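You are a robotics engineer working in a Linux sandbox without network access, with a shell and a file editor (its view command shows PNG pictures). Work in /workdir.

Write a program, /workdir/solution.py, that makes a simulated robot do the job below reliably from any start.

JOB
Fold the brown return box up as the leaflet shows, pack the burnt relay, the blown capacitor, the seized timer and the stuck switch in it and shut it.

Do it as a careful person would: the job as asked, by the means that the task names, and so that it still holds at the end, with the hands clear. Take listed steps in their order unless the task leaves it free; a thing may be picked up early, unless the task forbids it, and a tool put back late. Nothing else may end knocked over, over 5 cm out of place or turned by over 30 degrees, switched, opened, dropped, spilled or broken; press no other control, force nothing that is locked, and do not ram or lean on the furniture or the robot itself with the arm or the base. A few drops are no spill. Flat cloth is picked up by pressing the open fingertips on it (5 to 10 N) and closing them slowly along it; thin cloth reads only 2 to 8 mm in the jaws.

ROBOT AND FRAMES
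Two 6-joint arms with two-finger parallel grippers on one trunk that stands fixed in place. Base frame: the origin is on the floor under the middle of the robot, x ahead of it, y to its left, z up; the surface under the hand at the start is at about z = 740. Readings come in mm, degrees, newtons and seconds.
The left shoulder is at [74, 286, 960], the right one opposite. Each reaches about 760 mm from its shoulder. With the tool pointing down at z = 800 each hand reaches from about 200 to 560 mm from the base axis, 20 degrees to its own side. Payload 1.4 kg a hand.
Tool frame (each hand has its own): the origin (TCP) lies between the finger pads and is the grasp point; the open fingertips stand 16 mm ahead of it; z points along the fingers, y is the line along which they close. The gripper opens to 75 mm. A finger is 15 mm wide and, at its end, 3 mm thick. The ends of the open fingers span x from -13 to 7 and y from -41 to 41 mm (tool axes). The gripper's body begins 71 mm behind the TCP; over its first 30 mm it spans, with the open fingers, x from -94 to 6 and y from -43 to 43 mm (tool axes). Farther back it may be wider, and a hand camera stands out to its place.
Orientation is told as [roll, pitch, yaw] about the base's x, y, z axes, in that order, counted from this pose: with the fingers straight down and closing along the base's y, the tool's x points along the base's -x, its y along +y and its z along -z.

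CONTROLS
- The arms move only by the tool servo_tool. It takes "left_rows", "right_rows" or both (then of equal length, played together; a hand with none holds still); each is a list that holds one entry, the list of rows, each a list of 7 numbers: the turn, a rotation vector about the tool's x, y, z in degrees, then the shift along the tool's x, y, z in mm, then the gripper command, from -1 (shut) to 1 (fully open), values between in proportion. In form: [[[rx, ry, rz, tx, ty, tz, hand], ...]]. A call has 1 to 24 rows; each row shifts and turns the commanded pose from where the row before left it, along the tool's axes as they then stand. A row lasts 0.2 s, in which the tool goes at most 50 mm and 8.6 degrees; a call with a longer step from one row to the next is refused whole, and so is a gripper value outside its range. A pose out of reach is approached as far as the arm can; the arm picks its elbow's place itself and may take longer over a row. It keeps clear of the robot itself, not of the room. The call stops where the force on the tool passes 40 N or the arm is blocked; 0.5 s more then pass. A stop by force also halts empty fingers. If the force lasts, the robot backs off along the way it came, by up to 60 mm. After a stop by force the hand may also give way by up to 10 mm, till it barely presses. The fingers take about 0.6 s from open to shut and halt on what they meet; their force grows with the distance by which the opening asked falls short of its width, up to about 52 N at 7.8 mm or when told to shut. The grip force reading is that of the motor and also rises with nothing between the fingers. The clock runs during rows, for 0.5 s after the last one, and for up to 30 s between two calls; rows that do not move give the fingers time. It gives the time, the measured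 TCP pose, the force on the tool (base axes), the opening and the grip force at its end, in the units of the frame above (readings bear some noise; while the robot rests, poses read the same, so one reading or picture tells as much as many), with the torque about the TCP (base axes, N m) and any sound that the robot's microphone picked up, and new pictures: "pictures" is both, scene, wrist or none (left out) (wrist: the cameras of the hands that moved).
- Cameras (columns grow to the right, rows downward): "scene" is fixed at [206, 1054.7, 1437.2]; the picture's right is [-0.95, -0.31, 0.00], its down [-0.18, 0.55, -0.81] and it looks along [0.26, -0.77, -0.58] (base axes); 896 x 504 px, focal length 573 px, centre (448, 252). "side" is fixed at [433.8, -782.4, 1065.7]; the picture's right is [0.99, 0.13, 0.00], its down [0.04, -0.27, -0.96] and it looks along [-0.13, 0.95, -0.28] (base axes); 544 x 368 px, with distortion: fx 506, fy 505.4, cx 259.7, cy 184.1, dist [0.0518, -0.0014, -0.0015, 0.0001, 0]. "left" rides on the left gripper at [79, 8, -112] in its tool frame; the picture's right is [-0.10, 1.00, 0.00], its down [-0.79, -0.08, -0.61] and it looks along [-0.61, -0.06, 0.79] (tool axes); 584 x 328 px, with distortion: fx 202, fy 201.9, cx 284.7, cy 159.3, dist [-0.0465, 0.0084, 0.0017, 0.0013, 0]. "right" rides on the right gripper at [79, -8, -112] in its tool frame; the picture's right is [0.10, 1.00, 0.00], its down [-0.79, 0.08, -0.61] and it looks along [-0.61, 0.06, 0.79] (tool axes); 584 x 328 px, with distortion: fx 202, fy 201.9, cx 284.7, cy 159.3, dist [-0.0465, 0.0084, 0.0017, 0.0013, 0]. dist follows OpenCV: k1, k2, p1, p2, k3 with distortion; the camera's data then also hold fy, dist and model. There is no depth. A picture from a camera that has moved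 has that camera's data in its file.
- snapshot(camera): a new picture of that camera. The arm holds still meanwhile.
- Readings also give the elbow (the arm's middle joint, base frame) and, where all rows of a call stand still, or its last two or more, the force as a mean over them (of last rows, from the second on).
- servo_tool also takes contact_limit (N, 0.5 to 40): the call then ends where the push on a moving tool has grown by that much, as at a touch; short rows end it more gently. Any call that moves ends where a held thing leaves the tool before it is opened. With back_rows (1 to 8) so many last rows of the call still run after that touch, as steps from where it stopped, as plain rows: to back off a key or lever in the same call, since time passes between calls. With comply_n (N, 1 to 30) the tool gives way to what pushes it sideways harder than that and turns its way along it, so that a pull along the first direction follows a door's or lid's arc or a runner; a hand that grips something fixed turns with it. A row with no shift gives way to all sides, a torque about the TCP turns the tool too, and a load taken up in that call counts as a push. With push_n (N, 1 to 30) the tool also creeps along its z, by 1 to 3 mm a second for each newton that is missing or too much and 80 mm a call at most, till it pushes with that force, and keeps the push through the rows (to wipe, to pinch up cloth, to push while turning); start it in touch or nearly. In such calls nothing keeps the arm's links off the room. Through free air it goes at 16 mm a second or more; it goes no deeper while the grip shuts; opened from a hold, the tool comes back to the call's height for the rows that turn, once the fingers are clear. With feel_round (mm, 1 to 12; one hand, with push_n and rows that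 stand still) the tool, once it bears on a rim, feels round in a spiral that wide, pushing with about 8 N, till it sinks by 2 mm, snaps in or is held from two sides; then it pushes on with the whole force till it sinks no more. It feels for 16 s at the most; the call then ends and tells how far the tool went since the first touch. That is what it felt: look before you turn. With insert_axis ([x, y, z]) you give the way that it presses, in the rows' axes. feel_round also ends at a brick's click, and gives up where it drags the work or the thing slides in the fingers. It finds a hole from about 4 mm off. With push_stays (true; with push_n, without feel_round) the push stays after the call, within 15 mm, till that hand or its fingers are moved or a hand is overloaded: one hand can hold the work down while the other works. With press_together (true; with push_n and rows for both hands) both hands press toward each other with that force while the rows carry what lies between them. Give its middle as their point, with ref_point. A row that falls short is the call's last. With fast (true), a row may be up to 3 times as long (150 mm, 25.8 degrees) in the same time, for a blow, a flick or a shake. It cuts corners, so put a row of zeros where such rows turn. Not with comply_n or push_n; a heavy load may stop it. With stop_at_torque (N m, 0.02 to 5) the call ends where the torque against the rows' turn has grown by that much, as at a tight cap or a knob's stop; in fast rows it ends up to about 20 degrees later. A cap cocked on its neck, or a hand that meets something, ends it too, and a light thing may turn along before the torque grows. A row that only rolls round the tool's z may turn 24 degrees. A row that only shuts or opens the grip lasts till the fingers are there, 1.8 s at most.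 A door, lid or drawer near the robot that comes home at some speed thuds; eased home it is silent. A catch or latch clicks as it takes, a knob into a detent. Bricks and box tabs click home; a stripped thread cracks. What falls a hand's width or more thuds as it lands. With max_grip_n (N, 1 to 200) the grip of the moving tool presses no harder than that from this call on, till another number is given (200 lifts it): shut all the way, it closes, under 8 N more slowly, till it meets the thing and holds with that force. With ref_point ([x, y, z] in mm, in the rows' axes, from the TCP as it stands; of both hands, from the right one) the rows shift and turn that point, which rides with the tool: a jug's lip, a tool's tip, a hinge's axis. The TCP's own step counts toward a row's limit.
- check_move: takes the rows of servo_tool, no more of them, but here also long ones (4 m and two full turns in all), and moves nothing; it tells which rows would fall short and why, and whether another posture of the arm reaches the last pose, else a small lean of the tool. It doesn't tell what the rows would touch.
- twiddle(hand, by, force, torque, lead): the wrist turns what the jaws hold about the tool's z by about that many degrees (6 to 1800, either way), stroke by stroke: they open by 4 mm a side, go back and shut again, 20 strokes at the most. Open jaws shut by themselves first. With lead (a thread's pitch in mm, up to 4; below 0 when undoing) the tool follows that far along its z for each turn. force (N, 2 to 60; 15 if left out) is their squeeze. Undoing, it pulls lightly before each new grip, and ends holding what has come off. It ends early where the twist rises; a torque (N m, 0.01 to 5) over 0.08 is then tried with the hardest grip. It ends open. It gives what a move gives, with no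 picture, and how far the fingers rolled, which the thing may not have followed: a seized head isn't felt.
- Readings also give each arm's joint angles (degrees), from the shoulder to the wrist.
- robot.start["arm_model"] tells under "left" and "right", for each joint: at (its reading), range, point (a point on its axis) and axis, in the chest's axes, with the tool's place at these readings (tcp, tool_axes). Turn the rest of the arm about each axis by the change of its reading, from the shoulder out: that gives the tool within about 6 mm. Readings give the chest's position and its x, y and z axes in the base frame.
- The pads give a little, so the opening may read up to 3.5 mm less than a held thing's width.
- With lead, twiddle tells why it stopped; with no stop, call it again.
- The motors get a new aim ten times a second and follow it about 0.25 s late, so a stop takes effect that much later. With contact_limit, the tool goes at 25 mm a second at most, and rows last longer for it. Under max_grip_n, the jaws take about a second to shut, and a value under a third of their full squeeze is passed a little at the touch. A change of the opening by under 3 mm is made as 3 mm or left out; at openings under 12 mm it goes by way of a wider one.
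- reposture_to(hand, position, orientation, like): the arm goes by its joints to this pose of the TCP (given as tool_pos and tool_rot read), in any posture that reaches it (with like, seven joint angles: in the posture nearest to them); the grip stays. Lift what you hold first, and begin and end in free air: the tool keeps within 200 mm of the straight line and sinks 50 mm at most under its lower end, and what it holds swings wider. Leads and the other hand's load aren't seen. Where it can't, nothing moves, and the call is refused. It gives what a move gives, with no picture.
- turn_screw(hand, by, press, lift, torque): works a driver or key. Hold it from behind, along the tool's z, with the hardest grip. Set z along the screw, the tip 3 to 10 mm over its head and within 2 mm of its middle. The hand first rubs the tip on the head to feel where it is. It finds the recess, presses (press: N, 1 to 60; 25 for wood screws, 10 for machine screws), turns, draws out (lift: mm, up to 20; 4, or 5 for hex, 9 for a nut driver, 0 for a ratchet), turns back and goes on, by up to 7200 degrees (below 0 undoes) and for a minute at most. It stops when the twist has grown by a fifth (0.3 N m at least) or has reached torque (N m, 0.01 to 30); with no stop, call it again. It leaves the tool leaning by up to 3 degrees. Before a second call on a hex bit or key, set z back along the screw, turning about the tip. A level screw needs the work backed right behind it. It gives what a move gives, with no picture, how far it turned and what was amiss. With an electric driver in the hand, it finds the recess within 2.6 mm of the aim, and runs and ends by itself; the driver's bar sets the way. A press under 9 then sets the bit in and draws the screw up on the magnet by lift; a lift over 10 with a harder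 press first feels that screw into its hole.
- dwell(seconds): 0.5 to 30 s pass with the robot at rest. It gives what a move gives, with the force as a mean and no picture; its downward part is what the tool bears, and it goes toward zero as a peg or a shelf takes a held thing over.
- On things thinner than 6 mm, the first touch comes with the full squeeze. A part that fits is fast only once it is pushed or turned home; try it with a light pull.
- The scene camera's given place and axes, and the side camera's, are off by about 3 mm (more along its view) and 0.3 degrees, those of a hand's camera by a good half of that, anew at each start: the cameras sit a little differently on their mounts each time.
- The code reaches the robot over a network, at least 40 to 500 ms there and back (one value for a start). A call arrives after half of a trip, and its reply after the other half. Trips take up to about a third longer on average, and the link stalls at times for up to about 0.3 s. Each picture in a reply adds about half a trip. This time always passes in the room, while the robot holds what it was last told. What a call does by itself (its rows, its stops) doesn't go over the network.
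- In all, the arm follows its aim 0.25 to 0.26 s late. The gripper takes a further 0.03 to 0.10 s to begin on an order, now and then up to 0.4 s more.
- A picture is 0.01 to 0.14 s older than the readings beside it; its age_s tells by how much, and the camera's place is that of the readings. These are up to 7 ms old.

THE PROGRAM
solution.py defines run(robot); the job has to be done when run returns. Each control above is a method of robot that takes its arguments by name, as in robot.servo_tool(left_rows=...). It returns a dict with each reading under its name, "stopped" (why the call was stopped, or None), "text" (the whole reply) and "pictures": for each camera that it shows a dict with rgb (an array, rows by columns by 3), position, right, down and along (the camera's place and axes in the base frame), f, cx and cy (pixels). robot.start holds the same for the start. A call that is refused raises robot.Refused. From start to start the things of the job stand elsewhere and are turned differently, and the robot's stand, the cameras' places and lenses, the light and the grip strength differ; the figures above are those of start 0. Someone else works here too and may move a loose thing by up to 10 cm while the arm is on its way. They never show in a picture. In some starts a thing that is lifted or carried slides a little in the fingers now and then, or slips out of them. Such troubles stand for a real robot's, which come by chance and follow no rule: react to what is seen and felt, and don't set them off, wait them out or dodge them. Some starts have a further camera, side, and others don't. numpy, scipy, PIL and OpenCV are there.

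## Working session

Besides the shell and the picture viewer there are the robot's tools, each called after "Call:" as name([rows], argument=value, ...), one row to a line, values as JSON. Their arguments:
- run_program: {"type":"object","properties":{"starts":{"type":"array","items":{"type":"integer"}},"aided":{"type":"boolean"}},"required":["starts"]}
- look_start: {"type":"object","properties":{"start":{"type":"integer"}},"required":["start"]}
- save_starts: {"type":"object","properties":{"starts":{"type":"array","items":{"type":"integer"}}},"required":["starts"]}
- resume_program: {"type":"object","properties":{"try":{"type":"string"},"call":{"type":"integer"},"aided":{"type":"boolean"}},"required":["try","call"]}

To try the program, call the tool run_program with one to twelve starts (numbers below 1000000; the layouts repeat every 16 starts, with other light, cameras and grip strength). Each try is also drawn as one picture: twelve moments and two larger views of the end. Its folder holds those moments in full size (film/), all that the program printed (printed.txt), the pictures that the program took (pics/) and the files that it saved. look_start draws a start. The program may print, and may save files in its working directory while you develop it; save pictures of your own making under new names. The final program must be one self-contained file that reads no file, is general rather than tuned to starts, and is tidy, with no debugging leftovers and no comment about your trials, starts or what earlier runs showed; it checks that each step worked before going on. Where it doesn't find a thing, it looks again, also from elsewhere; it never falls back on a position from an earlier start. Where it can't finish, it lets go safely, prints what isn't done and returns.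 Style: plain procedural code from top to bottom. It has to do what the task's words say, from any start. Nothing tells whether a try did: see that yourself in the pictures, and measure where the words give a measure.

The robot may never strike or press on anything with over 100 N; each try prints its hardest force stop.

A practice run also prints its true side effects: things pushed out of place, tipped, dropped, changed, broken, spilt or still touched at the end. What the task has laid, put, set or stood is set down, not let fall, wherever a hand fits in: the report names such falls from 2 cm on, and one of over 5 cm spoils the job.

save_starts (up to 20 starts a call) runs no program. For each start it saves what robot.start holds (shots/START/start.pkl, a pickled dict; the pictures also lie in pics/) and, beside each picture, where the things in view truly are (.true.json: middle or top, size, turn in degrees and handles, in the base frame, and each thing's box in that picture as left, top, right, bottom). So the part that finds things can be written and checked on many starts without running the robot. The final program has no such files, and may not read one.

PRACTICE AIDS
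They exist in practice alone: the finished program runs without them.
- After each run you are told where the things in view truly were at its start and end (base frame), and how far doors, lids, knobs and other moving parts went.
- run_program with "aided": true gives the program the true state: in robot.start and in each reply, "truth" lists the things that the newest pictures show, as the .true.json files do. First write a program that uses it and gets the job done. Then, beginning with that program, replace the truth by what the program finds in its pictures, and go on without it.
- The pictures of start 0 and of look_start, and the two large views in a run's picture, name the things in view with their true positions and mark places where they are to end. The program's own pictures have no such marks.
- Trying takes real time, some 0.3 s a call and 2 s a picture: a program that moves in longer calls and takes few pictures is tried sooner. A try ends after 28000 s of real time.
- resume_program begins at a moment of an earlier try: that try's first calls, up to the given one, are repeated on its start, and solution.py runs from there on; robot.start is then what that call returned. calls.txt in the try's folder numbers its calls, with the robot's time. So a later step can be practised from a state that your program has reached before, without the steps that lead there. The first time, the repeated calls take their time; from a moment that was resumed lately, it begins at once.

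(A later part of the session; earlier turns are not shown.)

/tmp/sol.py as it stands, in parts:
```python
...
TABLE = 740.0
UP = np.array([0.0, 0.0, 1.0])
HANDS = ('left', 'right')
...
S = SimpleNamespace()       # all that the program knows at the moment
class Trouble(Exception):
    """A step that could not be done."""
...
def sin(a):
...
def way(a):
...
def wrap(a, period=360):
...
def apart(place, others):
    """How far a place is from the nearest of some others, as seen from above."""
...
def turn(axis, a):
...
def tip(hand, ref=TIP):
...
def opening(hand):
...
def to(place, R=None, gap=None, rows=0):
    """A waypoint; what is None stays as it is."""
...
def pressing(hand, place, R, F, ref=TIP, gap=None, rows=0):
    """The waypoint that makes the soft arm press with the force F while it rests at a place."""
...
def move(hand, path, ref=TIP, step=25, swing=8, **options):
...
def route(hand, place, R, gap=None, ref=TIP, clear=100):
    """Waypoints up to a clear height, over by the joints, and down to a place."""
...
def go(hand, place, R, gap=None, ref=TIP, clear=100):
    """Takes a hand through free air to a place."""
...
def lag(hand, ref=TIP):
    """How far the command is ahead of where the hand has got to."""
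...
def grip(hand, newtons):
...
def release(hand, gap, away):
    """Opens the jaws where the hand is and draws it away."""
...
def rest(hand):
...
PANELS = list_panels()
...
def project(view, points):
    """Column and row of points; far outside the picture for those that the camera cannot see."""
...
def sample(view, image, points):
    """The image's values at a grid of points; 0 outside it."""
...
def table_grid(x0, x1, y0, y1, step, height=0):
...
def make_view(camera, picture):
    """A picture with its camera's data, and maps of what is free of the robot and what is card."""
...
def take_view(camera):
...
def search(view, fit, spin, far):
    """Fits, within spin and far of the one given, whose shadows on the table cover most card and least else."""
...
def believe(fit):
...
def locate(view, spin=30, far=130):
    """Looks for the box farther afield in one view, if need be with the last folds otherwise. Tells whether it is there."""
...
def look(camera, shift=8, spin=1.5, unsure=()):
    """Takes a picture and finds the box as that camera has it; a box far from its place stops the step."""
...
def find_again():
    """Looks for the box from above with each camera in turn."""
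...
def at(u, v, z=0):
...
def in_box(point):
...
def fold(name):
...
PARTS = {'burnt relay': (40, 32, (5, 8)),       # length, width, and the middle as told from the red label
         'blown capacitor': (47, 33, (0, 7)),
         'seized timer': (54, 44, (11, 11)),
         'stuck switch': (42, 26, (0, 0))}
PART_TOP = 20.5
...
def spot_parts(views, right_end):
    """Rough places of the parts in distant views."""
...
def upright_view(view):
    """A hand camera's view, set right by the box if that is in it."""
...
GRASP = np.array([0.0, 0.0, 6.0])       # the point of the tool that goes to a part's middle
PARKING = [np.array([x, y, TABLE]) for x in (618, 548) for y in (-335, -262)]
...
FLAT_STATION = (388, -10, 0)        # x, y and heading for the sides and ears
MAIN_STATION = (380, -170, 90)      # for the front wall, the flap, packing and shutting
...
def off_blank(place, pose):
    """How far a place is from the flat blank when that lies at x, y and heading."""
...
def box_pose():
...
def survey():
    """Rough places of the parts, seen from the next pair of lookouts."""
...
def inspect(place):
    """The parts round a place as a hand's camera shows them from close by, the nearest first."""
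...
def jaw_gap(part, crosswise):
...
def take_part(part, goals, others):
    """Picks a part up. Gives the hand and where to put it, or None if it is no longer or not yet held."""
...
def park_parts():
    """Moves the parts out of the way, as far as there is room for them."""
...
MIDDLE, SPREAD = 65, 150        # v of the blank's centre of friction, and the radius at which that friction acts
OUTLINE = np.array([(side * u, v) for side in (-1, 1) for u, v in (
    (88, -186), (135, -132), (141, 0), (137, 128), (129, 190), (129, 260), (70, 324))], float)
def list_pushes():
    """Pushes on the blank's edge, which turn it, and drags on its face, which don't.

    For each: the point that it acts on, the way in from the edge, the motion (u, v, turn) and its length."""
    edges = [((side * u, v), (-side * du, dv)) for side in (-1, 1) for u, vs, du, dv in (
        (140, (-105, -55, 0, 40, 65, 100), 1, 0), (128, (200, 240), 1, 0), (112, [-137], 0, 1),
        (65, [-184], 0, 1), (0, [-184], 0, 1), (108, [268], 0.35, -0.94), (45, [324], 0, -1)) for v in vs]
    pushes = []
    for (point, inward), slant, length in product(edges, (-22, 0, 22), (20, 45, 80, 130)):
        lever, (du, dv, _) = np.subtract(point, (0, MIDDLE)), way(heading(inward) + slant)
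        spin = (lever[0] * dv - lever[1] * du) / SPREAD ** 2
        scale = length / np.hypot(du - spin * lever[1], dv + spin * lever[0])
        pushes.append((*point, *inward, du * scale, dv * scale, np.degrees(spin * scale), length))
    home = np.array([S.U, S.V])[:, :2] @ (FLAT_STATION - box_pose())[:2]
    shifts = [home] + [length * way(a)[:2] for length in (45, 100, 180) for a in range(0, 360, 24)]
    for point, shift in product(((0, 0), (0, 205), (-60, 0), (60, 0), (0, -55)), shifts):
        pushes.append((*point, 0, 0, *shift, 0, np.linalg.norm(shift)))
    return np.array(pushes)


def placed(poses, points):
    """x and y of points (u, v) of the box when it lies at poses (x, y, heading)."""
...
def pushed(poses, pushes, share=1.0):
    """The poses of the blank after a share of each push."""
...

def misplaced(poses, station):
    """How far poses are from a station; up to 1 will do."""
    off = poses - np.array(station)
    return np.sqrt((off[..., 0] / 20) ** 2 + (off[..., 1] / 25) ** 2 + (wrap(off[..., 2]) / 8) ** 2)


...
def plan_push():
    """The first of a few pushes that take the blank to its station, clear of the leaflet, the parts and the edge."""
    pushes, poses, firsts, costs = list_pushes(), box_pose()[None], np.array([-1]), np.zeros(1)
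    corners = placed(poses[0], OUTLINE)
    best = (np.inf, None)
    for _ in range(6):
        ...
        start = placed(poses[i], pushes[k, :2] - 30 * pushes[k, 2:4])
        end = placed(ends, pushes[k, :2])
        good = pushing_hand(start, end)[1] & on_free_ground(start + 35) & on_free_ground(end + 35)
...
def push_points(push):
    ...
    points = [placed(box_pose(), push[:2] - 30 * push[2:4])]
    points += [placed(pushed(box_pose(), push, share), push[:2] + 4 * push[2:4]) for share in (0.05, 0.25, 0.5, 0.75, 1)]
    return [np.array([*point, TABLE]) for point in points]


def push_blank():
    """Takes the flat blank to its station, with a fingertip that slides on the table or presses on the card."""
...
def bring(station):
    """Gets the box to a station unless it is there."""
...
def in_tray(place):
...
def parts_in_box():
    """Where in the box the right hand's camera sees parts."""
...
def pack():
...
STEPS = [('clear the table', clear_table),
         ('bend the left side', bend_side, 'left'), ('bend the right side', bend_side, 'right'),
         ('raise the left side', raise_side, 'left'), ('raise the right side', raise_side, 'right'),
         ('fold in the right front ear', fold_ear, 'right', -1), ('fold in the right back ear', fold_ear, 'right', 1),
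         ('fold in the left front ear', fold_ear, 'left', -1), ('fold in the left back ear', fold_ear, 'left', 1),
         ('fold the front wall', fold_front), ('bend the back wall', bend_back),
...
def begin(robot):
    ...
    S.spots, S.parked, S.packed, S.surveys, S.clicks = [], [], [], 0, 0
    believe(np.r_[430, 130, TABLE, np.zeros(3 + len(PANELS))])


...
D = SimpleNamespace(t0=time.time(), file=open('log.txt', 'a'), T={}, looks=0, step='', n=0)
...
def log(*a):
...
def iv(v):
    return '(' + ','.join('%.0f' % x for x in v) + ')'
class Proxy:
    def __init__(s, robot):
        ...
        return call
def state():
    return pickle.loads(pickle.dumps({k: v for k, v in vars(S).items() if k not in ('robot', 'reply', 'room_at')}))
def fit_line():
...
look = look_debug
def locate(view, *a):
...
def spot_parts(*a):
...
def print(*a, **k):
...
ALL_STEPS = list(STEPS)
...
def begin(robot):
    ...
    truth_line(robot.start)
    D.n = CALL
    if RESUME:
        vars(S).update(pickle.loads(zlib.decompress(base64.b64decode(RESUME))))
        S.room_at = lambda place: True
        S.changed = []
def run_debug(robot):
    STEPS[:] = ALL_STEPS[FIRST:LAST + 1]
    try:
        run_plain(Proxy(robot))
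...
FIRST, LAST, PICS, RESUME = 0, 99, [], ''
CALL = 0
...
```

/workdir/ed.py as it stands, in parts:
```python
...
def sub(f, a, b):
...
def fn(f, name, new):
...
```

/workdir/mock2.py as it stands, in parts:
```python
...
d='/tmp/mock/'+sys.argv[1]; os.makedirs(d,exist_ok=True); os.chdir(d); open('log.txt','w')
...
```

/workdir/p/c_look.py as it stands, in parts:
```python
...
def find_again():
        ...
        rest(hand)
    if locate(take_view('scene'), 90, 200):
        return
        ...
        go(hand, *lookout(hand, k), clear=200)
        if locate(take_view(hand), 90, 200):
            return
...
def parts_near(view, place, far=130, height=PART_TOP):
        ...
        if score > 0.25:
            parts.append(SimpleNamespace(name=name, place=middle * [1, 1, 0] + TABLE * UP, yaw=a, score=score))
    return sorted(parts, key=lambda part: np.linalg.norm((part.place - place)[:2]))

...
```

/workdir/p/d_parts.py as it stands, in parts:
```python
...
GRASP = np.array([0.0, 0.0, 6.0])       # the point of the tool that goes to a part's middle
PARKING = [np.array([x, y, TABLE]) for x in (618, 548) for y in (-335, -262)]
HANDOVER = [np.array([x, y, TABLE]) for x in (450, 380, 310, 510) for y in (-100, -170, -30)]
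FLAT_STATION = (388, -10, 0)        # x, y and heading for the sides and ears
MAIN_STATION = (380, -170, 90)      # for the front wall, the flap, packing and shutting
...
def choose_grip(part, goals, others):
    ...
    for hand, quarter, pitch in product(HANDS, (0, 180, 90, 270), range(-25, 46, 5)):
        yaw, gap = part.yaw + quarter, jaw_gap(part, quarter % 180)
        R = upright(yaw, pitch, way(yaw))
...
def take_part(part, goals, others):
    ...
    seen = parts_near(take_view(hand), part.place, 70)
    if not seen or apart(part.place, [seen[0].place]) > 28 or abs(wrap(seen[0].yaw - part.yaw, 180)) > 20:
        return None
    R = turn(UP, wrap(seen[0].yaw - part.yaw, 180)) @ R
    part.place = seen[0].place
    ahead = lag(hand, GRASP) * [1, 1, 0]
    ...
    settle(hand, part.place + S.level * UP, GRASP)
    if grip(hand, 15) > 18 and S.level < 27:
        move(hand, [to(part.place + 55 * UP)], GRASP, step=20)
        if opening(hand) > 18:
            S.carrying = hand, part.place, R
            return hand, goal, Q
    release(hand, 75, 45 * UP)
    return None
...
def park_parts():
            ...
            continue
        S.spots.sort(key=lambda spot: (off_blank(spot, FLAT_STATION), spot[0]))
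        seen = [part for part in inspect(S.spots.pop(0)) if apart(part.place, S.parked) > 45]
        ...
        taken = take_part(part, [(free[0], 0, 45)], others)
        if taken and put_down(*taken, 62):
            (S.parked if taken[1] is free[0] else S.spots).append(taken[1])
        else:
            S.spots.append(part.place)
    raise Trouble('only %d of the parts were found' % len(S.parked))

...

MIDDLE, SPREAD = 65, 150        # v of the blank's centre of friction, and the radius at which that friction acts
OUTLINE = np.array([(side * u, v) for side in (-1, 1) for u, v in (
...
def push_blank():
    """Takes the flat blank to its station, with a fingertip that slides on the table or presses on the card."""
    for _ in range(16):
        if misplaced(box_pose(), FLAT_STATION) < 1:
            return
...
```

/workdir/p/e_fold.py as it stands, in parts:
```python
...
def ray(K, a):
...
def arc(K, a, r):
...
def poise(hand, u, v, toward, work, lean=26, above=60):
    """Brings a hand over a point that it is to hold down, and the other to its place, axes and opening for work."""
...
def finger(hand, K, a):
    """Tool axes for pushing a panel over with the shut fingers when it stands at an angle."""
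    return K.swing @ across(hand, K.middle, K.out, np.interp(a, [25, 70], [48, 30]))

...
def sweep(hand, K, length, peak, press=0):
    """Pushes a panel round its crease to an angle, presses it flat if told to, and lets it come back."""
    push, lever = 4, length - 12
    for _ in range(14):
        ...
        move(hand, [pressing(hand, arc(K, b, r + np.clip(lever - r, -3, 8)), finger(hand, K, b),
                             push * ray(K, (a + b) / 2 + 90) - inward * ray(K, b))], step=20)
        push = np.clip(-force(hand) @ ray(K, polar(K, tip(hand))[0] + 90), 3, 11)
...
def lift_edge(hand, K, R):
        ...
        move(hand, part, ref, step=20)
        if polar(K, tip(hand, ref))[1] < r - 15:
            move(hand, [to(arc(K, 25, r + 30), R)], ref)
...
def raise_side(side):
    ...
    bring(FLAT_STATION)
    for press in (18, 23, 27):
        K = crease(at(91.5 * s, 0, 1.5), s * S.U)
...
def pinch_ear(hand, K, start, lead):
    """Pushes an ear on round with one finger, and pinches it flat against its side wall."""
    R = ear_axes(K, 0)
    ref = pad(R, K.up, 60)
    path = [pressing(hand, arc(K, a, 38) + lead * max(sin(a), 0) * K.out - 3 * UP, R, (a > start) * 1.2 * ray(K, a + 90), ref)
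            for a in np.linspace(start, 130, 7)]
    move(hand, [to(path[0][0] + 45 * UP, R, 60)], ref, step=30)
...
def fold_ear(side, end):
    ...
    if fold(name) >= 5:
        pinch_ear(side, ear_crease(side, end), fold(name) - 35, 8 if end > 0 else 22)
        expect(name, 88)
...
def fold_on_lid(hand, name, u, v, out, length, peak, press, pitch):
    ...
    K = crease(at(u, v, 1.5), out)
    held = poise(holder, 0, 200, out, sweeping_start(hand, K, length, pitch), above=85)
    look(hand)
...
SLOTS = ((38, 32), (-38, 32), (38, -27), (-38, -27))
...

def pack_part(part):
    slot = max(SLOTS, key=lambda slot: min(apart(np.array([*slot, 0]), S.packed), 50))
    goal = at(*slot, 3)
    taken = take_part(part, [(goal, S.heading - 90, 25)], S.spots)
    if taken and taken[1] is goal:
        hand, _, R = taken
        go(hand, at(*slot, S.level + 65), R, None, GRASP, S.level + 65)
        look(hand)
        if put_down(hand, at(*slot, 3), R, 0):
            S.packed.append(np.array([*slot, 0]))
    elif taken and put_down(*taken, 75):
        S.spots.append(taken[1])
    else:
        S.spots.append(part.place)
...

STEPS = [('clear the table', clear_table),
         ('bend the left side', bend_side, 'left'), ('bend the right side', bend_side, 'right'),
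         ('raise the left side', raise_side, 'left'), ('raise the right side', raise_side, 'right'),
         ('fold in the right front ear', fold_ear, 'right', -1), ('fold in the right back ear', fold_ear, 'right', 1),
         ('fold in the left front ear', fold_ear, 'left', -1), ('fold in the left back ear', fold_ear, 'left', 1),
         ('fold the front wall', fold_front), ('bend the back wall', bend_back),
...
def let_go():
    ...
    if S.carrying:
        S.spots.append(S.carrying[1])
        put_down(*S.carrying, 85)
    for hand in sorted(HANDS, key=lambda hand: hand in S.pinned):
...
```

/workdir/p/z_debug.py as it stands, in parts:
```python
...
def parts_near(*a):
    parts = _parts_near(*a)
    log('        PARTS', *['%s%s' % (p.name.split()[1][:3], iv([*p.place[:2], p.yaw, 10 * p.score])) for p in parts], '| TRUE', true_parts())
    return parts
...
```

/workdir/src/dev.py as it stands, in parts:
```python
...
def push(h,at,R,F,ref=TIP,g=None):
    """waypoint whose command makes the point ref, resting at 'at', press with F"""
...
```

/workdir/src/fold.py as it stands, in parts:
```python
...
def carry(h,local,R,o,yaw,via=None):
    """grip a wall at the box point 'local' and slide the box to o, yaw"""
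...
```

View /workdir/v/a.png

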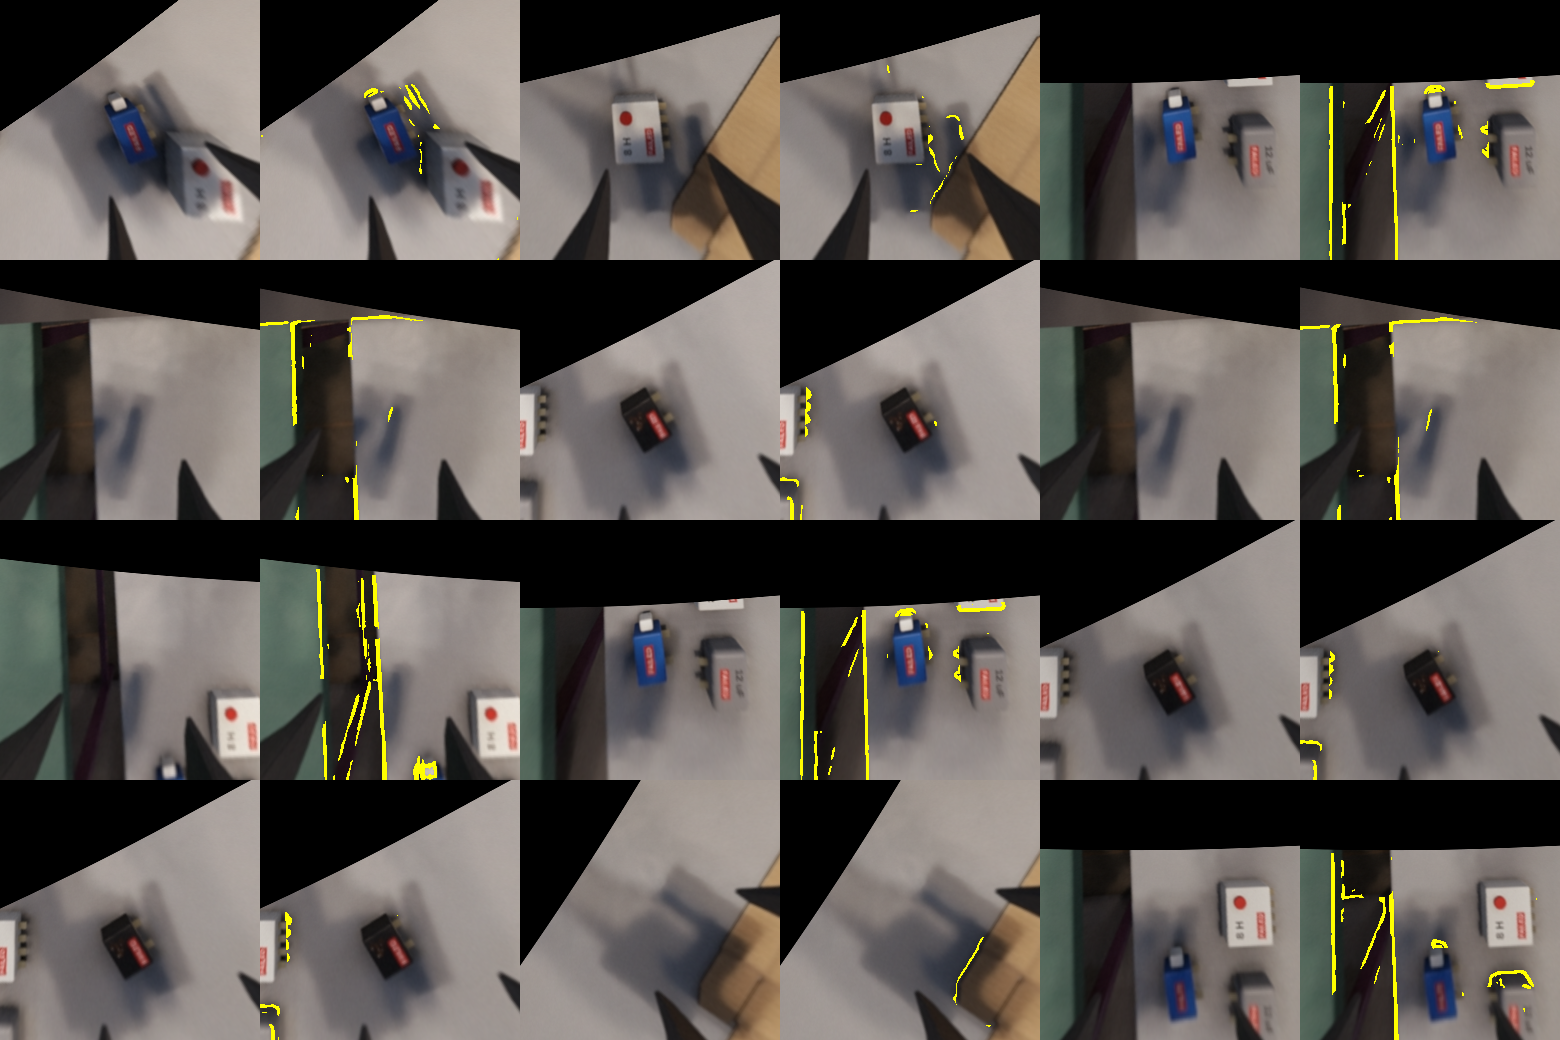

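```bash
cd /workdir; cp -r p p_bak_2350; cat > /tmp/e1.py <<'E'
from ed import *
# ---- parts: seeing
sub('c_look', "parts.append(SimpleNamespace(name=name, place=middle * [1, 1, 0] + TABLE * UP, yaw=a, score=score))\n    return sorted(parts, key=lambda part: np.linalg.norm((part.place - place)[:2]))",
 '''parts.append(SimpleNamespace(name=name, place=middle * [1, 1, 0] + TABLE * UP, yaw=a, size=PARTS[name][:2]))
    if height == PART_TOP and apart(place, [part.place for part in parts]) > 35:
        parts += lumps_near(view, place, parts)
    return sorted(parts, key=lambda part: apart(place, [part.place]))


def lumps_near(view, place, parts):
    """Other things of a part's size, found by their sharp edges: after a fall a part may hide its label."""
    plain = view.free * (view.card < 0.7)
    for part in parts:
        corners = [part.place + turn(UP, part.yaw) @ (np.array([part.size[0] / 2 + 3, part.size[1] / 2 + 3, PART_TOP]) * corner)
                   for corner in product((-1, 1), (-1, 1), (0, 1))]
        cv2.fillConvexPoly(plain, cv2.convexHull(project(view, corners).astype(np.int32)), 0)
    grid = table_grid(max(place[0] - 110, 225), place[0] + 120, max(place[1] - 110, -375), place[1] + 120, 1, 13)
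    light = sample(view, view.light, grid)
    (dx, dy), soft = (np.gradient(cv2.GaussianBlur(light, (0, 0), blur)) for blur in (1.2, 4))
    edges = (np.hypot(dx, dy) - 1.2 * np.hypot(*soft) > 0.018) & (cv2.erode(sample(view, plain, grid), np.ones((7, 7))) > 0.99)
    count, labels = cv2.connectedComponents(cv2.dilate(edges.astype(np.uint8), np.ones((11, 11))))
    lumps = []
    for own in (edges & (labels == k) for k in range(1, count)):
        yaw = np.angle(((dx + 1j * dy)[own] ** 4).sum(), deg=True) / 4
        axes = np.array([way(yaw), way(yaw + 90)])
        low, high = np.percentile(grid[own] @ axes.T, [1, 99], axis=0)
        middle, size = (low + high) / 2 @ axes + TABLE * UP, high - low
        if own.sum() > 280 and 20 < min(size) and max(size) < 85 and apart(middle, [part.place for part in parts]) > 38:
            lumps.append(SimpleNamespace(name='fallen part', place=middle, yaw=yaw + 90 * (size[1] > size[0]), size=(54, 47)))
    return lumps''')
sub('z_debug', "iv([*p.place[:2], p.yaw, 10 * p.score])", "iv([*p.place[:2], p.yaw])")
# ---- parts: moving
fn('d_parts','jaw_gap','')
sub('d_parts', "jaw_gap(part, quarter % 180)", "min(part.size[quarter % 180 == 0] + 28, 75)")
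sub('d_parts', '''    if not seen or apart(part.place, [seen[0].place]) > 28 or abs(wrap(seen[0].yaw - part.yaw, 180)) > 20:
        return None
    R = turn(UP, wrap(seen[0].yaw - part.yaw, 180)) @ R
''','''    twist = wrap(seen[0].yaw - part.yaw, 180 if part.name in PARTS else 90) if seen else 90
    if abs(twist) > 20 or apart(part.place, [seen[0].place]) > 28:
        return None
    R = turn(UP, twist) @ R
''')
sub('d_parts', '''    if grip(hand, 15) > 18 and S.level < 27:
        move(hand, [to(part.place + 55 * UP)], GRASP, step=20)
        if opening(hand) > 18:
            S.carrying = hand, part.place, R
            return hand, goal, Q
''','''    if grip(hand, 20) > THINNEST and S.level < 27:
        S.carrying = hand, part.place, R
        if carry(hand, part.place + (S.level + 40) * UP, R, 0):
            return hand, goal, Q
''')
fn('d_parts','put_down','''def carry(hand, place, R, clear):
    """Takes the held part to a place. If it slips out, notes where it is to be looked for and tells so."""
    for _ in range(3):
        arrived = move(hand, route(hand, place, R, None, GRASP, clear), GRASP, step=25)
        if (opening(hand) if arrived else grip(hand, 20)) < THINNEST:
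            S.carrying = None
            S.spots.append(tip(hand, GRASP) * [1, 1, 0] + TABLE * UP)
            return False
        if np.linalg.norm(tip(hand, GRASP) - place) < 25:
            return True
    raise Trouble('the %s hand was stopped on its way' % hand)


def put_down(hand, place, R, clear):
    """Sets the held part down and lets it go. Tells whether it was held till then."""
    if not carry(hand, place + (S.level + 25) * UP, R, S.level + clear):
        return False
    move(hand, [to(place + lag(hand, GRASP) * [1, 1, 0] + (S.level - 12) * UP)], GRASP, step=7)
    S.carrying = None
    release(hand, np.clip(opening(hand) + 16, 35, 75), 60 * UP)
    return True''')
sub('d_parts', "FLAT_STATION = (388, -10, 0)  ", "FLAT_STATION = (400, -10, 0)  ")
sub('d_parts', "PARKING = [", "THINNEST = 12       # the least that the jaws read with a part in them\nPARKING = [")
sub('d_parts', "S.spots.sort(key=lambda spot: (off_blank(spot, FLAT_STATION), spot[0]))", "S.spots.sort(key=lambda spot: (apart(spot, PARKING) > 70, off_blank(spot, FLAT_STATION), spot[0]))")
sub('d_parts', '''        if taken and put_down(*taken, 62):
            (S.parked if taken[1] is free[0] else S.spots).append(taken[1])
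        else:
            S.spots.append(part.place)
''','''        if not taken:
            S.spots.append(part.place)
        elif put_down(*taken, 44):
            (S.parked if taken[1] is free[0] else S.spots).append(taken[1])
''')
sub('d_parts', "MIDDLE, SPREAD = 65, 150 ", "MIDDLE, SPREAD = 65, 185 ")
sub('d_parts', '''    for _ in range(16):
        if misplaced(box_pose(), FLAT_STATION) < 1:''','''    for _ in range(24):
        if misplaced(box_pose(), FLAT_STATION) < 1.15:''')
fn('d_parts','clear_table','''def first_look():
    """Finds the blank, and roughly the parts, in the first pictures."""
    views = {camera: make_view(camera, S.robot.start['pictures'][camera]) for camera in ('scene', *HANDS)}
    moved = S.reply is not S.robot.start
    if not moved and not locate(views['scene'], 180, 230):
        find_again()
        moved = True
    corners = placed(box_pose(), OUTLINE)
    S.bounds = np.vstack([corners + 12, (480, 9999), (9999, 215)])
    S.near_edge = corners[:, 0].min() + 15
    if not moved:
        S.spots = spot_parts([views['scene']] + [upright_view(views[hand]) for hand in HANDS], -365)


def clear_table():
    """Parks the parts and pushes the blank to where both hands reach it."""
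    rest('left')
    park_parts()
    if not locate(take_view('scene')):
        find_again()
    push_blank()
    park_parts()
    if len(S.parked) < len(PARTS):
        raise Trouble('there is no room to put the parts aside')''')
sub('c_look', "if locate(take_view('scene'), 90, 200):", "spin = 90 if S.creased.any() else 180\n    if locate(take_view('scene'), spin, 200):")
sub('c_look', "if locate(take_view(hand), 90, 200):", "if locate(take_view(hand), spin, 200):")
# ---- folding
sub('e_fold', "[1] < r - 15:", "[1] < r - 27:")
sub('e_fold', "np.interp(a, [25, 70], [48, 30])", "np.interp(a, [25, 60, 95], [48, 30, 16])")
sub('e_fold', "push, lever = 4, length - 12", "push, lever = 4, length - 13")
sub('e_fold', "push * ray(K, (a + b) / 2 + 90) - inward", "push * ray(K, b + 85) - inward")
sub('e_fold', "for press in (18, 23, 27):", "for press in (27, 31, 34):")
sub('e_fold', '''    path = [pressing(hand, arc(K, a, 38) + lead * max(sin(a), 0) * K.out - 3 * UP, R, (a > start) * 1.2 * ray(K, a + 90), ref)
            for a in np.linspace(start, 130, 7)]''','''    path = [pressing(hand, arc(K, a, np.interp(a, [start, 70], [50 - lead, 35])) + lead * K.out - 2 * UP, R,
                     (a > start) * 1.5 * ray(K, a + 90), ref) for a in np.linspace(start, 130, 7)]''')
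sub('e_fold', '''    """Pushes an ear on round with one finger, and pinches it flat against its side wall."""''','''    """Pushes an ear on round with one finger, and pinches it flat against its side wall.

    The finger widens upward, so it meets the ear by lead nearer to the crease than its tip is."""''')
sub('e_fold', "fold(name) - 35, 8 if end > 0 else 22)", "fold(name) - (35 if end > 0 else 50), 7 if end > 0 else 23)")
sub('e_fold', '''('fold in the right front ear', fold_ear, 'right', -1), ('fold in the right back ear', fold_ear, 'right', 1),
         ('fold in the left front ear', fold_ear, 'left', -1), ('fold in the left back ear', fold_ear, 'left', 1),''','''('fold in the right front ear', fold_ear, 'right', -1), ('fold in the left front ear', fold_ear, 'left', -1),
         ('fold in the right back ear', fold_ear, 'right', 1), ('fold in the left back ear', fold_ear, 'left', 1),''')
sub('e_fold', "STEPS = [('clear the table', clear_table),", "STEPS = [('find the box', first_look), ('clear the table', clear_table),")
sub('e_fold', "held = poise(holder, 0, 200, out,", "held = poise(holder, -u / 6, 200, out,")
fn('e_fold','pack_part','''def pack_part(part):
    slot = max(SLOTS, key=lambda slot: min(apart(np.array([*slot, 0]), S.packed), 50))
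    goal = at(*slot, 3)
    taken = take_part(part, [(goal, S.heading - 90, 25)], S.spots)
    if not taken:
        S.spots.append(part.place)
    elif taken[1] is not goal:
        if put_down(*taken, 65):
            S.spots.append(taken[1])
    elif carry(taken[0], at(*slot, S.level + 68), taken[2], S.level + 68):
        look(taken[0])
        if put_down(taken[0], at(*slot, 3), taken[2], 0):
            S.packed.append(np.array([*slot, 0]))''')
sub('e_fold', '''        S.spots.append(S.carrying[1])
        put_down(*S.carrying, 85)''','''        S.spots.append(S.carrying[1])
        put_down(*S.carrying, 68)''')
E
python3 /tmp/e1.py; cat ed.py; grep -n "def pack()" -A22 p/e_fold.py
```

```text
import re
def sub(f, a, b):
    f='/workdir/p/'+f+'.py'; s=open(f).read(); assert s.count(a)==1,(f,a[:40],s.count(a)); open(f,'w').write(s.replace(a,b))
def fn(f, name, new):
    f='/workdir/p/'+f+'.py'; s=open(f).read(); m=re.search(r'^def %s\(.*?(?=^\n^\n|\Z)'%name, s, re.S|re.M); assert m,name
    open(f,'w').write(s[:m.start()]+(new.strip('\n')+'\n'+s[m.end():] if new else s[m.end()+2:]))
452:def pack():
453-    bring(MAIN_STATION)
454-    rest('left')
455-    S.room_at = lambda place: off_blank(place, box_pose()) > 40
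456-    S.spots, S.parked, S.surveys = S.spots + S.parked, [], 0
457-    for _ in range(20):
458-        if S.spots and len(S.packed) < len(PARTS):
459-            seen = [part for part in inspect(S.spots.pop()) if not in_tray(part.place)]
460-            if seen:
461-                S.spots = [spot for spot in S.spots if apart(spot, [seen[0].place]) > 30]
462-                pack_part(seen[0])
463-            continue
464-        S.packed = parts_in_box()
465-        if len(S.packed) >= len(PARTS):
466-            return
467-        S.spots = [spot for spot in survey() if not in_tray(spot)]
468-    raise Trouble('only %d of the parts are in the box' % len(S.packed))
469-
470-
471-def by_hinge(ahead, above):
472-    return at(0, 81.5 - ahead, 50.4 + above)
473-
474-
```

```bash
cd /workdir; cat > /tmp/e2.py <<'E'
from ed import *
fn('d_parts','first_look','''def first_look():
    """Finds the blank, and roughly the parts, in the first pictures."""
    if not locate(S.first_views[0], 180, 230):
        find_again()
    corners = placed(box_pose(), OUTLINE)
    S.bounds = np.vstack([corners + 12, (480, 9999), (9999, 215)])
    S.near_edge = corners[:, 0].min() + 15
    S.spots = spot_parts(S.first_views[:1] + [upright_view(view) for view in S.first_views[1:]], -365)''')
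sub('e_fold', "    believe(np.r_[430, 130, TABLE, np.zeros(3 + len(PANELS))])\n", "    S.first_views = [make_view(camera, robot.start['pictures'][camera]) for camera in ('scene', *HANDS)]\n    believe(np.r_[430, 130, TABLE, np.zeros(3 + len(PANELS))])\n")
sub('z_debug', "('robot', 'reply', 'room_at')", "('robot', 'reply', 'room_at', 'first_views')")
sub('d_parts', "    for point, shift in product(((0, 0), (0, 205), (-60, 0), (60, 0), (0, -55)), shifts):", "    for point, shift in product(((0, 0), (0, 205), (-50, 0), (50, 0), (0, -55)), shifts):")
sub('d_parts', "(45, 100, 180) for a", "(40, 85, 140) for a")
sub('d_parts', "def misplaced(", '''def stroke(pushes):
    """How much farther than the blank the fingertip goes: in a drag it slips."""
    return np.where(pushes[..., 2:4].any(-1, keepdims=True), 1, 1.35)


def misplaced(''')
sub('d_parts', "end = placed(ends, pushes[k, :2])", "end = placed(pushed(poses[i], pushes[k], stroke(pushes[k])), pushes[k, :2])")
sub('d_parts', "points += [placed(pushed(box_pose(), push, share), push[:2] + 4 * push[2:4]) for share in (0.05, 0.25, 0.5, 0.75, 1)]",
 "points += [placed(pushed(box_pose(), push, share * stroke(push)), push[:2] + 4 * push[2:4])\n               for share in (0.05, 0.25, 0.5, 0.75, 1)]")
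fn('e_fold','pack','''def pack():
    bring(MAIN_STATION)
    rest('left')
    S.room_at = lambda place: off_blank(place, box_pose()) > 40
    S.spots, S.parked, S.surveys = S.spots + S.parked, [], 0
    for _ in range(24):
        if not S.spots or len(S.packed) >= len(PARTS) and not S.surveys:
            if len(parts_in_box()) >= len(PARTS) or len(S.packed) >= len(PARTS) and S.surveys:
                return
            S.spots = [spot for spot in survey() if not in_tray(spot)]
            continue
        spot = S.spots.pop()
        seen = [part for part in inspect(spot) if not in_tray(part.place)]
        if seen and not (in_tray(spot) and apart(seen[0].place, S.spots) < 30):
            S.spots = [spot for spot in S.spots if apart(spot, [seen[0].place]) > 30]
            if len(S.packed) >= len(PARTS):
                S.packed = parts_in_box()
            pack_part(seen[0])
        elif in_tray(spot):
            S.packed.append(in_box(spot))
    raise Trouble('only %d of the parts are in the box' % len(S.packed))''')
# debug: several resume states in one build
sub('z_debug', '''    D.n = CALL
    if RESUME:
        vars(S).update(pickle.loads(zlib.decompress(base64.b64decode(RESUME))))
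        S.room_at = lambda place: True
        S.changed = []
def run_debug(robot):
    STEPS[:] = ALL_STEPS[FIRST:LAST + 1]
''','''    D.n = D.spec[2]
    if D.spec[3]:
        vars(S).update(pickle.loads(zlib.decompress(base64.b64decode(D.spec[3]))))
        S.room_at = lambda place: True
        S.changed = []
def run_debug(robot):
    D.spec = min(SPECS, key=lambda spec: abs(spec[0] - robot.start['time_s']))
    STEPS[:] = ALL_STEPS[D.spec[1]:LAST + 1]
    if D.spec[3]:
        robot.start['pictures'] = Pictures()
''')
sub('z_debug', "class Proxy:", "class Pictures(dict):\n    def __missing__(s, k):\n        return None\n_make_view = make_view\ndef make_view(camera, picture):\n    return picture and _make_view(camera, picture)\nclass Proxy:")
E
python3 /tmp/e2.py
cat > build.py <<'E'
"""build.py final | [TRY:STEP[:CALL[:STATE]] ...] [last=N] [pics=a,b] [tries=N] [extra=f] [out=f]"""
import sys, base64, zlib, re, glob
src=''.join(open(f'/workdir/p/{f}.py').read() for f in ('a_arm','b_see','c_look','d_parts','e_fold'))
args=[a for a in sys.argv[1:] if '=' not in a]; opts=dict(a.split('=') for a in sys.argv[1:] if '=' in a)
if args[:1]!=['final']:
    specs=[(0,0,0,'')]
    for a in args:
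        d,first,*rest=a.split(':'); first=int(first); d=sorted(glob.glob(f'/workdir/runs/{d}*'))[0]
        k=int(rest[1]) if len(rest)>1 else first
        call=int(rest[0]) if rest and rest[0] else int(re.search(r'===== %d .* after call (\d+)'%k,open(d+'/log.txt').read())[1])
        t=float(re.search(r'^%d (\S+) s'%call,open(d+'/calls.txt').read(),re.M)[1])
        specs.append((t,first,call,base64.b64encode(zlib.compress(open(f'{d}/state{k:02d}.pkl','rb').read())).decode()))
        print('resume',d.split('/')[-1],'call',call,'t',t)
    src+=open('/workdir/p/z_debug.py').read()+f"LAST, PICS, SPECS = {opts.get('last',99)}, {opts['pics'].split(',') if 'pics' in opts else []}, {specs!r}\n"
    src+=f"ATTEMPTS = {opts.get('tries',2)}\n"
    if 'extra' in opts: src+=open(opts['extra']).read()
open(opts.get('out','/workdir/solution.py'),'w').write(src); compile(src,'solution.py','exec'); print(len(src.split('\n')),'lines')
E
cat mock2.py; python3 build.py out=/tmp/sol.py; time python3 mock2.py 8 2>&1 | tail
```

```text
import sys, os, json, pickle, types, time, numpy as np
from scipy.spatial.transform import Rotation as Rot
d='/tmp/mock/'+sys.argv[1]; os.makedirs(d,exist_ok=True); os.chdir(d); open('log.txt','w')
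M=types.ModuleType('M'); exec(compile(open('/tmp/sol.py').read(),'/tmp/sol.py','exec'),M.__dict__); S=M.S
L=int(sys.argv[1]); soft=len(sys.argv)>2 and sys.argv[2]=='soft'
if not soft: M.STIFFNESS=M.STIFFNESS*1000
st=pickle.load(open(f'/workdir/shots/{L}/start.pkl','rb'))
things={}
import glob
for f in glob.glob(f'/workdir/shots/{L}/pics/*.true.json'):
    for t in json.load(open(f))['things']: things[t['name']]=t
box=things['brown return box']; BOX=np.array([*box['centre'][:2],box['yaw']+90.])
parts={n:[np.array([*things[n]['centre'][:2],740.]),things[n]['yaw']] for n in M.PARTS if n in things}
for a in sys.argv[3:]:
    k,x,y,w=a.split(','); parts[list(parts)[int(k)]]=[np.array([float(x),float(y),740.]),float(w)]
class Refused(Exception): pass
class Mock:
    Refused=Refused
    def __init__(s):
        s._n=0; s.t=0; S.reply=st; s.q={h:M.joints(h) for h in M.HANDS}; s.P={h:M.read_pose(h) for h in M.HANDS}; s.g={h:75 for h in M.HANDS}; s.start=st; s.held=None; s.pics=0; s.w={}
    def reply(s,text='time_s'):
        r={'time_s':round(s.t,1),'stopped':None,'text':text,'pictures':{}}
        for h in M.HANDS:
            p,R=s.P[h]; r[h+'_tool_pos']=p; r[h+'_tool_rot']=Rot.from_matrix(R@M.DOWN.T).as_euler('xyz',degrees=True); r[h+'_force']=[0,0,0]; r[h+'_opening']=max(s.g[h],s.w.get(h,0))
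            r[h+'_joint angles']=np.insert(s.q[h],2,0)
        return r
    def dwell(s,seconds): s.t+=seconds; return s.reply()
    def snapshot(s,camera): s._n+=1; s.t+=0.5; s.pics+=1; return s.reply()
    def servo_tool(s,**a):
        import traceback; names=[f.name for f in traceback.extract_stack()]; s._n+=1
        for h in M.HANDS:
            bad=[]
            for row in a.get(h+'_rows',[[]])[0]:
                assert np.linalg.norm(row[:3])<8.6 and np.linalg.norm(row[3:6])<50, (row,names)
                p,R=s.P[h]; s.P[h]=(p+R@np.array(row[3:6]),R@Rot.from_rotvec(np.radians(row[:3])).as_matrix()); s.g[h]=(row[6]+1)*37.5
                q,e=M.converge(h,*s.P[h],s.q[h]); s.q[h]=q
                x,_,z=(s.P[h][0]+M.BULK@s.P[h][1].T).T
                if e>1 or q[2]<33 or np.any((x<138)&(z<915)): bad.append((round(e),q.round(),s.P[h][0].round()))
                if s.held and s.held[0]==h: parts[s.held[1]]=[(s.P[h][0]+s.P[h][1]@M.GRASP)*[1,1,0]+[0,0,740],M.heading(s.P[h][1][:,1])+s.held[2]]
            if bad: print('   MOCK',s._n,names[-7:-2],h,len(bad),max(bad,key=lambda b:b[0]))
            if h+'_rows' in a:
                if 'grip' in names:
                    s.w[h]=30 if 'take_part' in names else 9 if 'fold_front' in names and 'rock' not in names and 'slide' not in names else 2.2
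                    if 'take_part' in names:
                        n=min(parts,key=lambda n:np.linalg.norm(parts[n][0]-s.P[h][0])); s.held=(h,n,parts[n][1]-M.heading(s.P[h][1][:,1]))
                if 'draw_into_reach' in names and 'go' not in names and 'rest' not in names:
                    n=sys._getframe(4).f_locals['part'].name; parts[n][0]=(s.P[h][0]+s.P[h][1]@M.TIP)*[1,1,0]+[0,0,740]; print('drawn',n,parts[n][0])
                if 'release' in names: s.w[h]=0; s.held=None
        s.t+=0.8+0.2*len(a.get('left_rows',a.get('right_rows'))[0]); return s.reply('click, click' if 'seat_tabs' in names else 'time_s')
R=Mock()
def take_view(c): S.robot.snapshot(camera=c); return None
M.take_view=take_view; M.make_view=lambda *a:None; M.upright_view=lambda v:v; M.righted=lambda v,e:v
def look(c,*a,**k): take_view(c)
M.look=look
first=[1]
def locate(view,*a):
    f=S.fit.copy()
    if first: f[[0,1,6]]=BOX; first.pop()
    M.believe(f); return True
M.locate=locate
M.spot_parts=lambda v,e:[p[0].copy() for p in parts.values()]
M.parts_near=lambda v,place,far=130,h=0:sorted([types.SimpleNamespace(name=n,place=p[0].copy(),yaw=p[1]) for n,p in parts.items() if np.abs(p[0]-place)[:2].max()<far],key=lambda p:np.linalg.norm(p.place-place))
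print('layout',L,BOX,len(parts))
M.run(R); print('time',R.t,'calls',R._n,'pics',R.pics, 'pushes',open('log.txt').read().count('PUSH'))
1901 lines
    taken = take_part(part, [(free[0], 0, 45)], others)
  File "/tmp/sol.py", line 950, in take_part
    choice = choose_grip(part, goals + relays, others)
  File "/tmp/sol.py", line 908, in choose_grip
    yaw, gap = part.yaw + quarter, min(part.size[quarter % 180 == 0] + 28, 75)
                                       ^^^^^^^^^
AttributeError: 'types.SimpleNamespace' object has no attribute 'size'

0:0/0s  real 0
time 5.3 calls 3 pics 1 pushes 0
real	0m0.395s
user	0m0.484s
sys	0m0.043s
```

```bash
cd /workdir; sed -i 's/types.SimpleNamespace(name=n,place=p\[0\].copy(),yaw=p\[1\])/types.SimpleNamespace(name=n,place=p[0].copy(),yaw=p[1],size=M.PARTS[n][:2])/' mock2.py; for L in 8 1 5 12 15; do python3 mock2.py $L 2>&1 | cut -c1-220 | tail -12; done
```

```text
layout 8 [312.  97.  -4.] 4
The box is folded, packed and shut.
0:0/0s 1:0/97s 2:49/21s 3:60/18s 4:71/23s 5:87/24s 6:103/28s 7:118/27s 8:133/27s 9:148/27s 10:163/78s 11:207/19s 12:217/38s 13:240/22s 14:256/40s 15:278/20s 16:288/83s 17:339/36s  real 5
time 638.600000000001 calls 359 pics 80 pushes 1
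layout 1 [501. 103.  93.] 4
drawn seized timer [ 698. -195.  740.]
drawn seized timer [ 591.7 -166.5  740. ]
drawn seized timer [ 591.7 -166.5  740. ]
The box is folded, packed and shut.
0:0/0s 1:0/187s 2:90/21s 3:101/18s 4:112/23s 5:128/23s 6:144/28s 7:159/28s 8:174/27s 9:189/27s 10:204/76s 11:248/19s 12:258/38s 13:281/22s 14:297/40s 15:319/20s 16:329/83s 17:380/36s  real 10
time 727.8000000000014 calls 400 pics 92 pushes 6
layout 5 [414. 271. 143.] 4
The box is folded, packed and shut.
0:0/0s 1:0/214s 2:110/21s 3:121/18s 4:132/23s 5:148/24s 6:164/28s 7:179/28s 8:194/27s 9:209/27s 10:224/76s 11:268/19s 12:278/38s 13:301/22s 14:317/40s 15:339/20s 16:349/83s 17:400/36s  real 11
time 754.6000000000014 calls 420 pics 98 pushes 10
layout 12 [482.  32. -72.] 4
The box is folded, packed and shut.
0:0/0s 1:0/173s 2:82/21s 3:93/18s 4:104/23s 5:120/23s 6:136/28s 7:151/27s 8:166/27s 9:181/27s 10:196/78s 11:240/19s 12:250/38s 13:273/22s 14:289/40s 15:311/20s 16:321/84s 17:373/36s  real 7
time 716.1000000000016 calls 393 pics 89 pushes 5
layout 15 [451. 243.  13.] 4
drawn blown capacitor [693.  48. 740.]
drawn blown capacitor [597.7  -7.  740. ]
drawn blown capacitor [597.7  -7.  740. ]
The box is folded, packed and shut.
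0:0/0s 1:0/151s 2:71/21s 3:82/18s 4:93/23s 5:109/23s 6:125/28s 7:140/28s 8:155/27s 9:170/27s 10:185/78s 11:229/19s 12:239/38s 13:262/22s 14:278/40s 15:300/20s 16:310/83s 17:361/36s  real 7
time 692.8000000000014 calls 381 pics 86 pushes 3
```

```bash
cd /workdir; python3 build.py 054:6::5 pics=roll_front,seat_tabs,rock
```

```text
resume 054_start104 call 211 t 354.7
1901 lines
```

Call:
resume_program(try="054_start104", call=211, aided=true)

```text
start 104: the program ran to its end; ended at 734 s after 196 calls; force stops 0; side effects: none; picture: runs/055_start104/film.png
truly, at the start (base frame, mm): brown return box middle [312.0, 97.0, 741.0], turned -94.0 degrees; burnt relay middle [457.0, -112.0, 750.0], turned 40.0 degrees; brown return box inside top [314.0, 97.0, 743.0], turned -94.0 degrees; blown capacitor middle [372.0, -146.0, 750.0], turned 150.0 degrees; seized timer middle [378.0, -219.0, 751.0], turned -89.0 degrees; stuck switch middle [259.0, -134.0, 750.0], turned 139.0 degrees; brown return box back wall middle [418.0, 89.0, 741.0], turned to -0.0 degrees (shut 90.0, open 0.0); brown return box right side middle [303.0, -18.0, 741.0], turned to 0.0 degrees (shut 90.0, open 0.0); brown return box front wall middle [206.0, 106.0, 741.0], turned to -0.0 degrees (shut 90.0, open 0.0); brown return box left side middle [321.0, 213.0, 741.0], turned to 0.0 degrees (shut 90.0, open 0.0); brown return box wall top middle [178.0, 108.0, 741.0], turned to -0.0 degrees (shut 90.0, open 0.0); brown return box right back ear middle [409.0, -26.0, 741.0], turned to 0.0 degrees (shut 90.0, open 0.0); brown return box left back ear middle [426.0, 205.0, 741.0], turned to 0.0 degrees (shut 90.0, open 0.0); brown return box right front ear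 middle [196.0, -10.0, 741.0], turned to -0.0 degrees (shut 90.0, open 0.0); brown return box left front ear middle [214.0, 221.0, 741.0], turned to -0.0 degrees (shut 90.0, open 0.0); brown return box inner wall middle [151.0, 110.0, 741.0], turned to -0.0 degrees (shut 90.0, open 0.0)
truly, at the end (base frame, mm): brown return box middle [314.0, -43.0, 741.0], turned -92.0 degrees; burnt relay middle [542.0, -331.0, 750.0], turned -3.0 degrees; brown return box inside top [316.0, -43.0, 743.0], turned -92.0 degrees; blown capacitor middle [622.0, -260.0, 750.0], turned 176.0 degrees; seized timer middle [550.0, -261.0, 751.0], turned -4.0 degrees; stuck switch middle [625.0, -331.0, 750.0], turned -3.0 degrees; brown return box right side middle [312.0, -134.0, 766.0], turned to 90.7 degrees (shut 90.0, open 0.0); brown return box right front ear middle [234.0, -103.0, 766.0], turned to 89.6 degrees (shut 90.0, open 0.0); brown return box right back ear middle [393.0, -109.0, 766.0], turned to 85.2 degrees (shut 90.0, open 0.0); brown return box wall top middle [236.0, -41.0, 791.0], turned to 89.6 degrees (shut 90.0, open 0.0); brown return box front wall middle [233.0, -41.0, 766.0], turned to 89.4 degrees (shut 90.0, open 0.0); brown return box inner wall middle [240.0, -41.0, 766.0], turned to 89.6 degrees (shut 90.0, open 0.0); brown return box left side middle [317.0, 48.0, 766.0], turned to 90.9 degrees (shut 90.0, open 0.0); brown return box right lid wing middle [513.0, -134.0, 793.0], turned to 96.5 degrees (shut 90.0, open 0.0); leaflet middle [610.0, 567.0, 873.0], turned -78.0 degrees; brown return box left front ear middle [238.0, 21.0, 766.0], turned to 89.6 degrees (shut 90.0, open 0.0)
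truly, parts that move: brown return box back wall turns from 90 (shut) to 0 (open) degrees: -0 at the start, -0 to 54.9 on the way, 15.5 at the end; brown return box right side turns from 90 (shut) to 0 (open) degrees: 0 at the start, 0 to 155.8 on the way, 90.7 at the end; brown return box front wall turns from 90 (shut) to 0 (open) degrees: -0 at the start, -0.1 to 90.7 on the way, 89.4 at the end; brown return box left side turns from 90 (shut) to 0 (open) degrees: 0 at the start, 0 to 161.6 on the way, 90.9 at the end; brown return box wall top turns from 90 (shut) to 0 (open) degrees: -0 at the start, -0.1 to 97.7 on the way, 89.6 at the end; brown return box right back ear turns from 90 (shut) to 0 (open) degrees: 0 at the start, -57.5 to 168.7 on the way, 85.2 at the end; brown return box left back ear turns from 90 (shut) to 0 (open) degrees: 0 at the start, -78.9 to 170.6 on the way, 86.8 at the end; brown return box right front ear turns from 90 (shut) to 0 (open) degrees: -0 at the start, -57.5 to 165.8 on the way, 89.6 at the end
Trouble when trying to fold the right wing: the right wing does not stand.
Trouble when trying to fold the left wing: the left wing does not stand.
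Trouble when trying to fold the left wing: the left wing does not stand.
Not done: fold the left wing, fold the flap, raise the back wall, pack the parts, shut the lid.
6:211/30s 7:226/30s 8:241/30s 9:256/30s 10:271/94s 11:319/18s 12:329/79s 13:374/57s FAILED  real 2771
```

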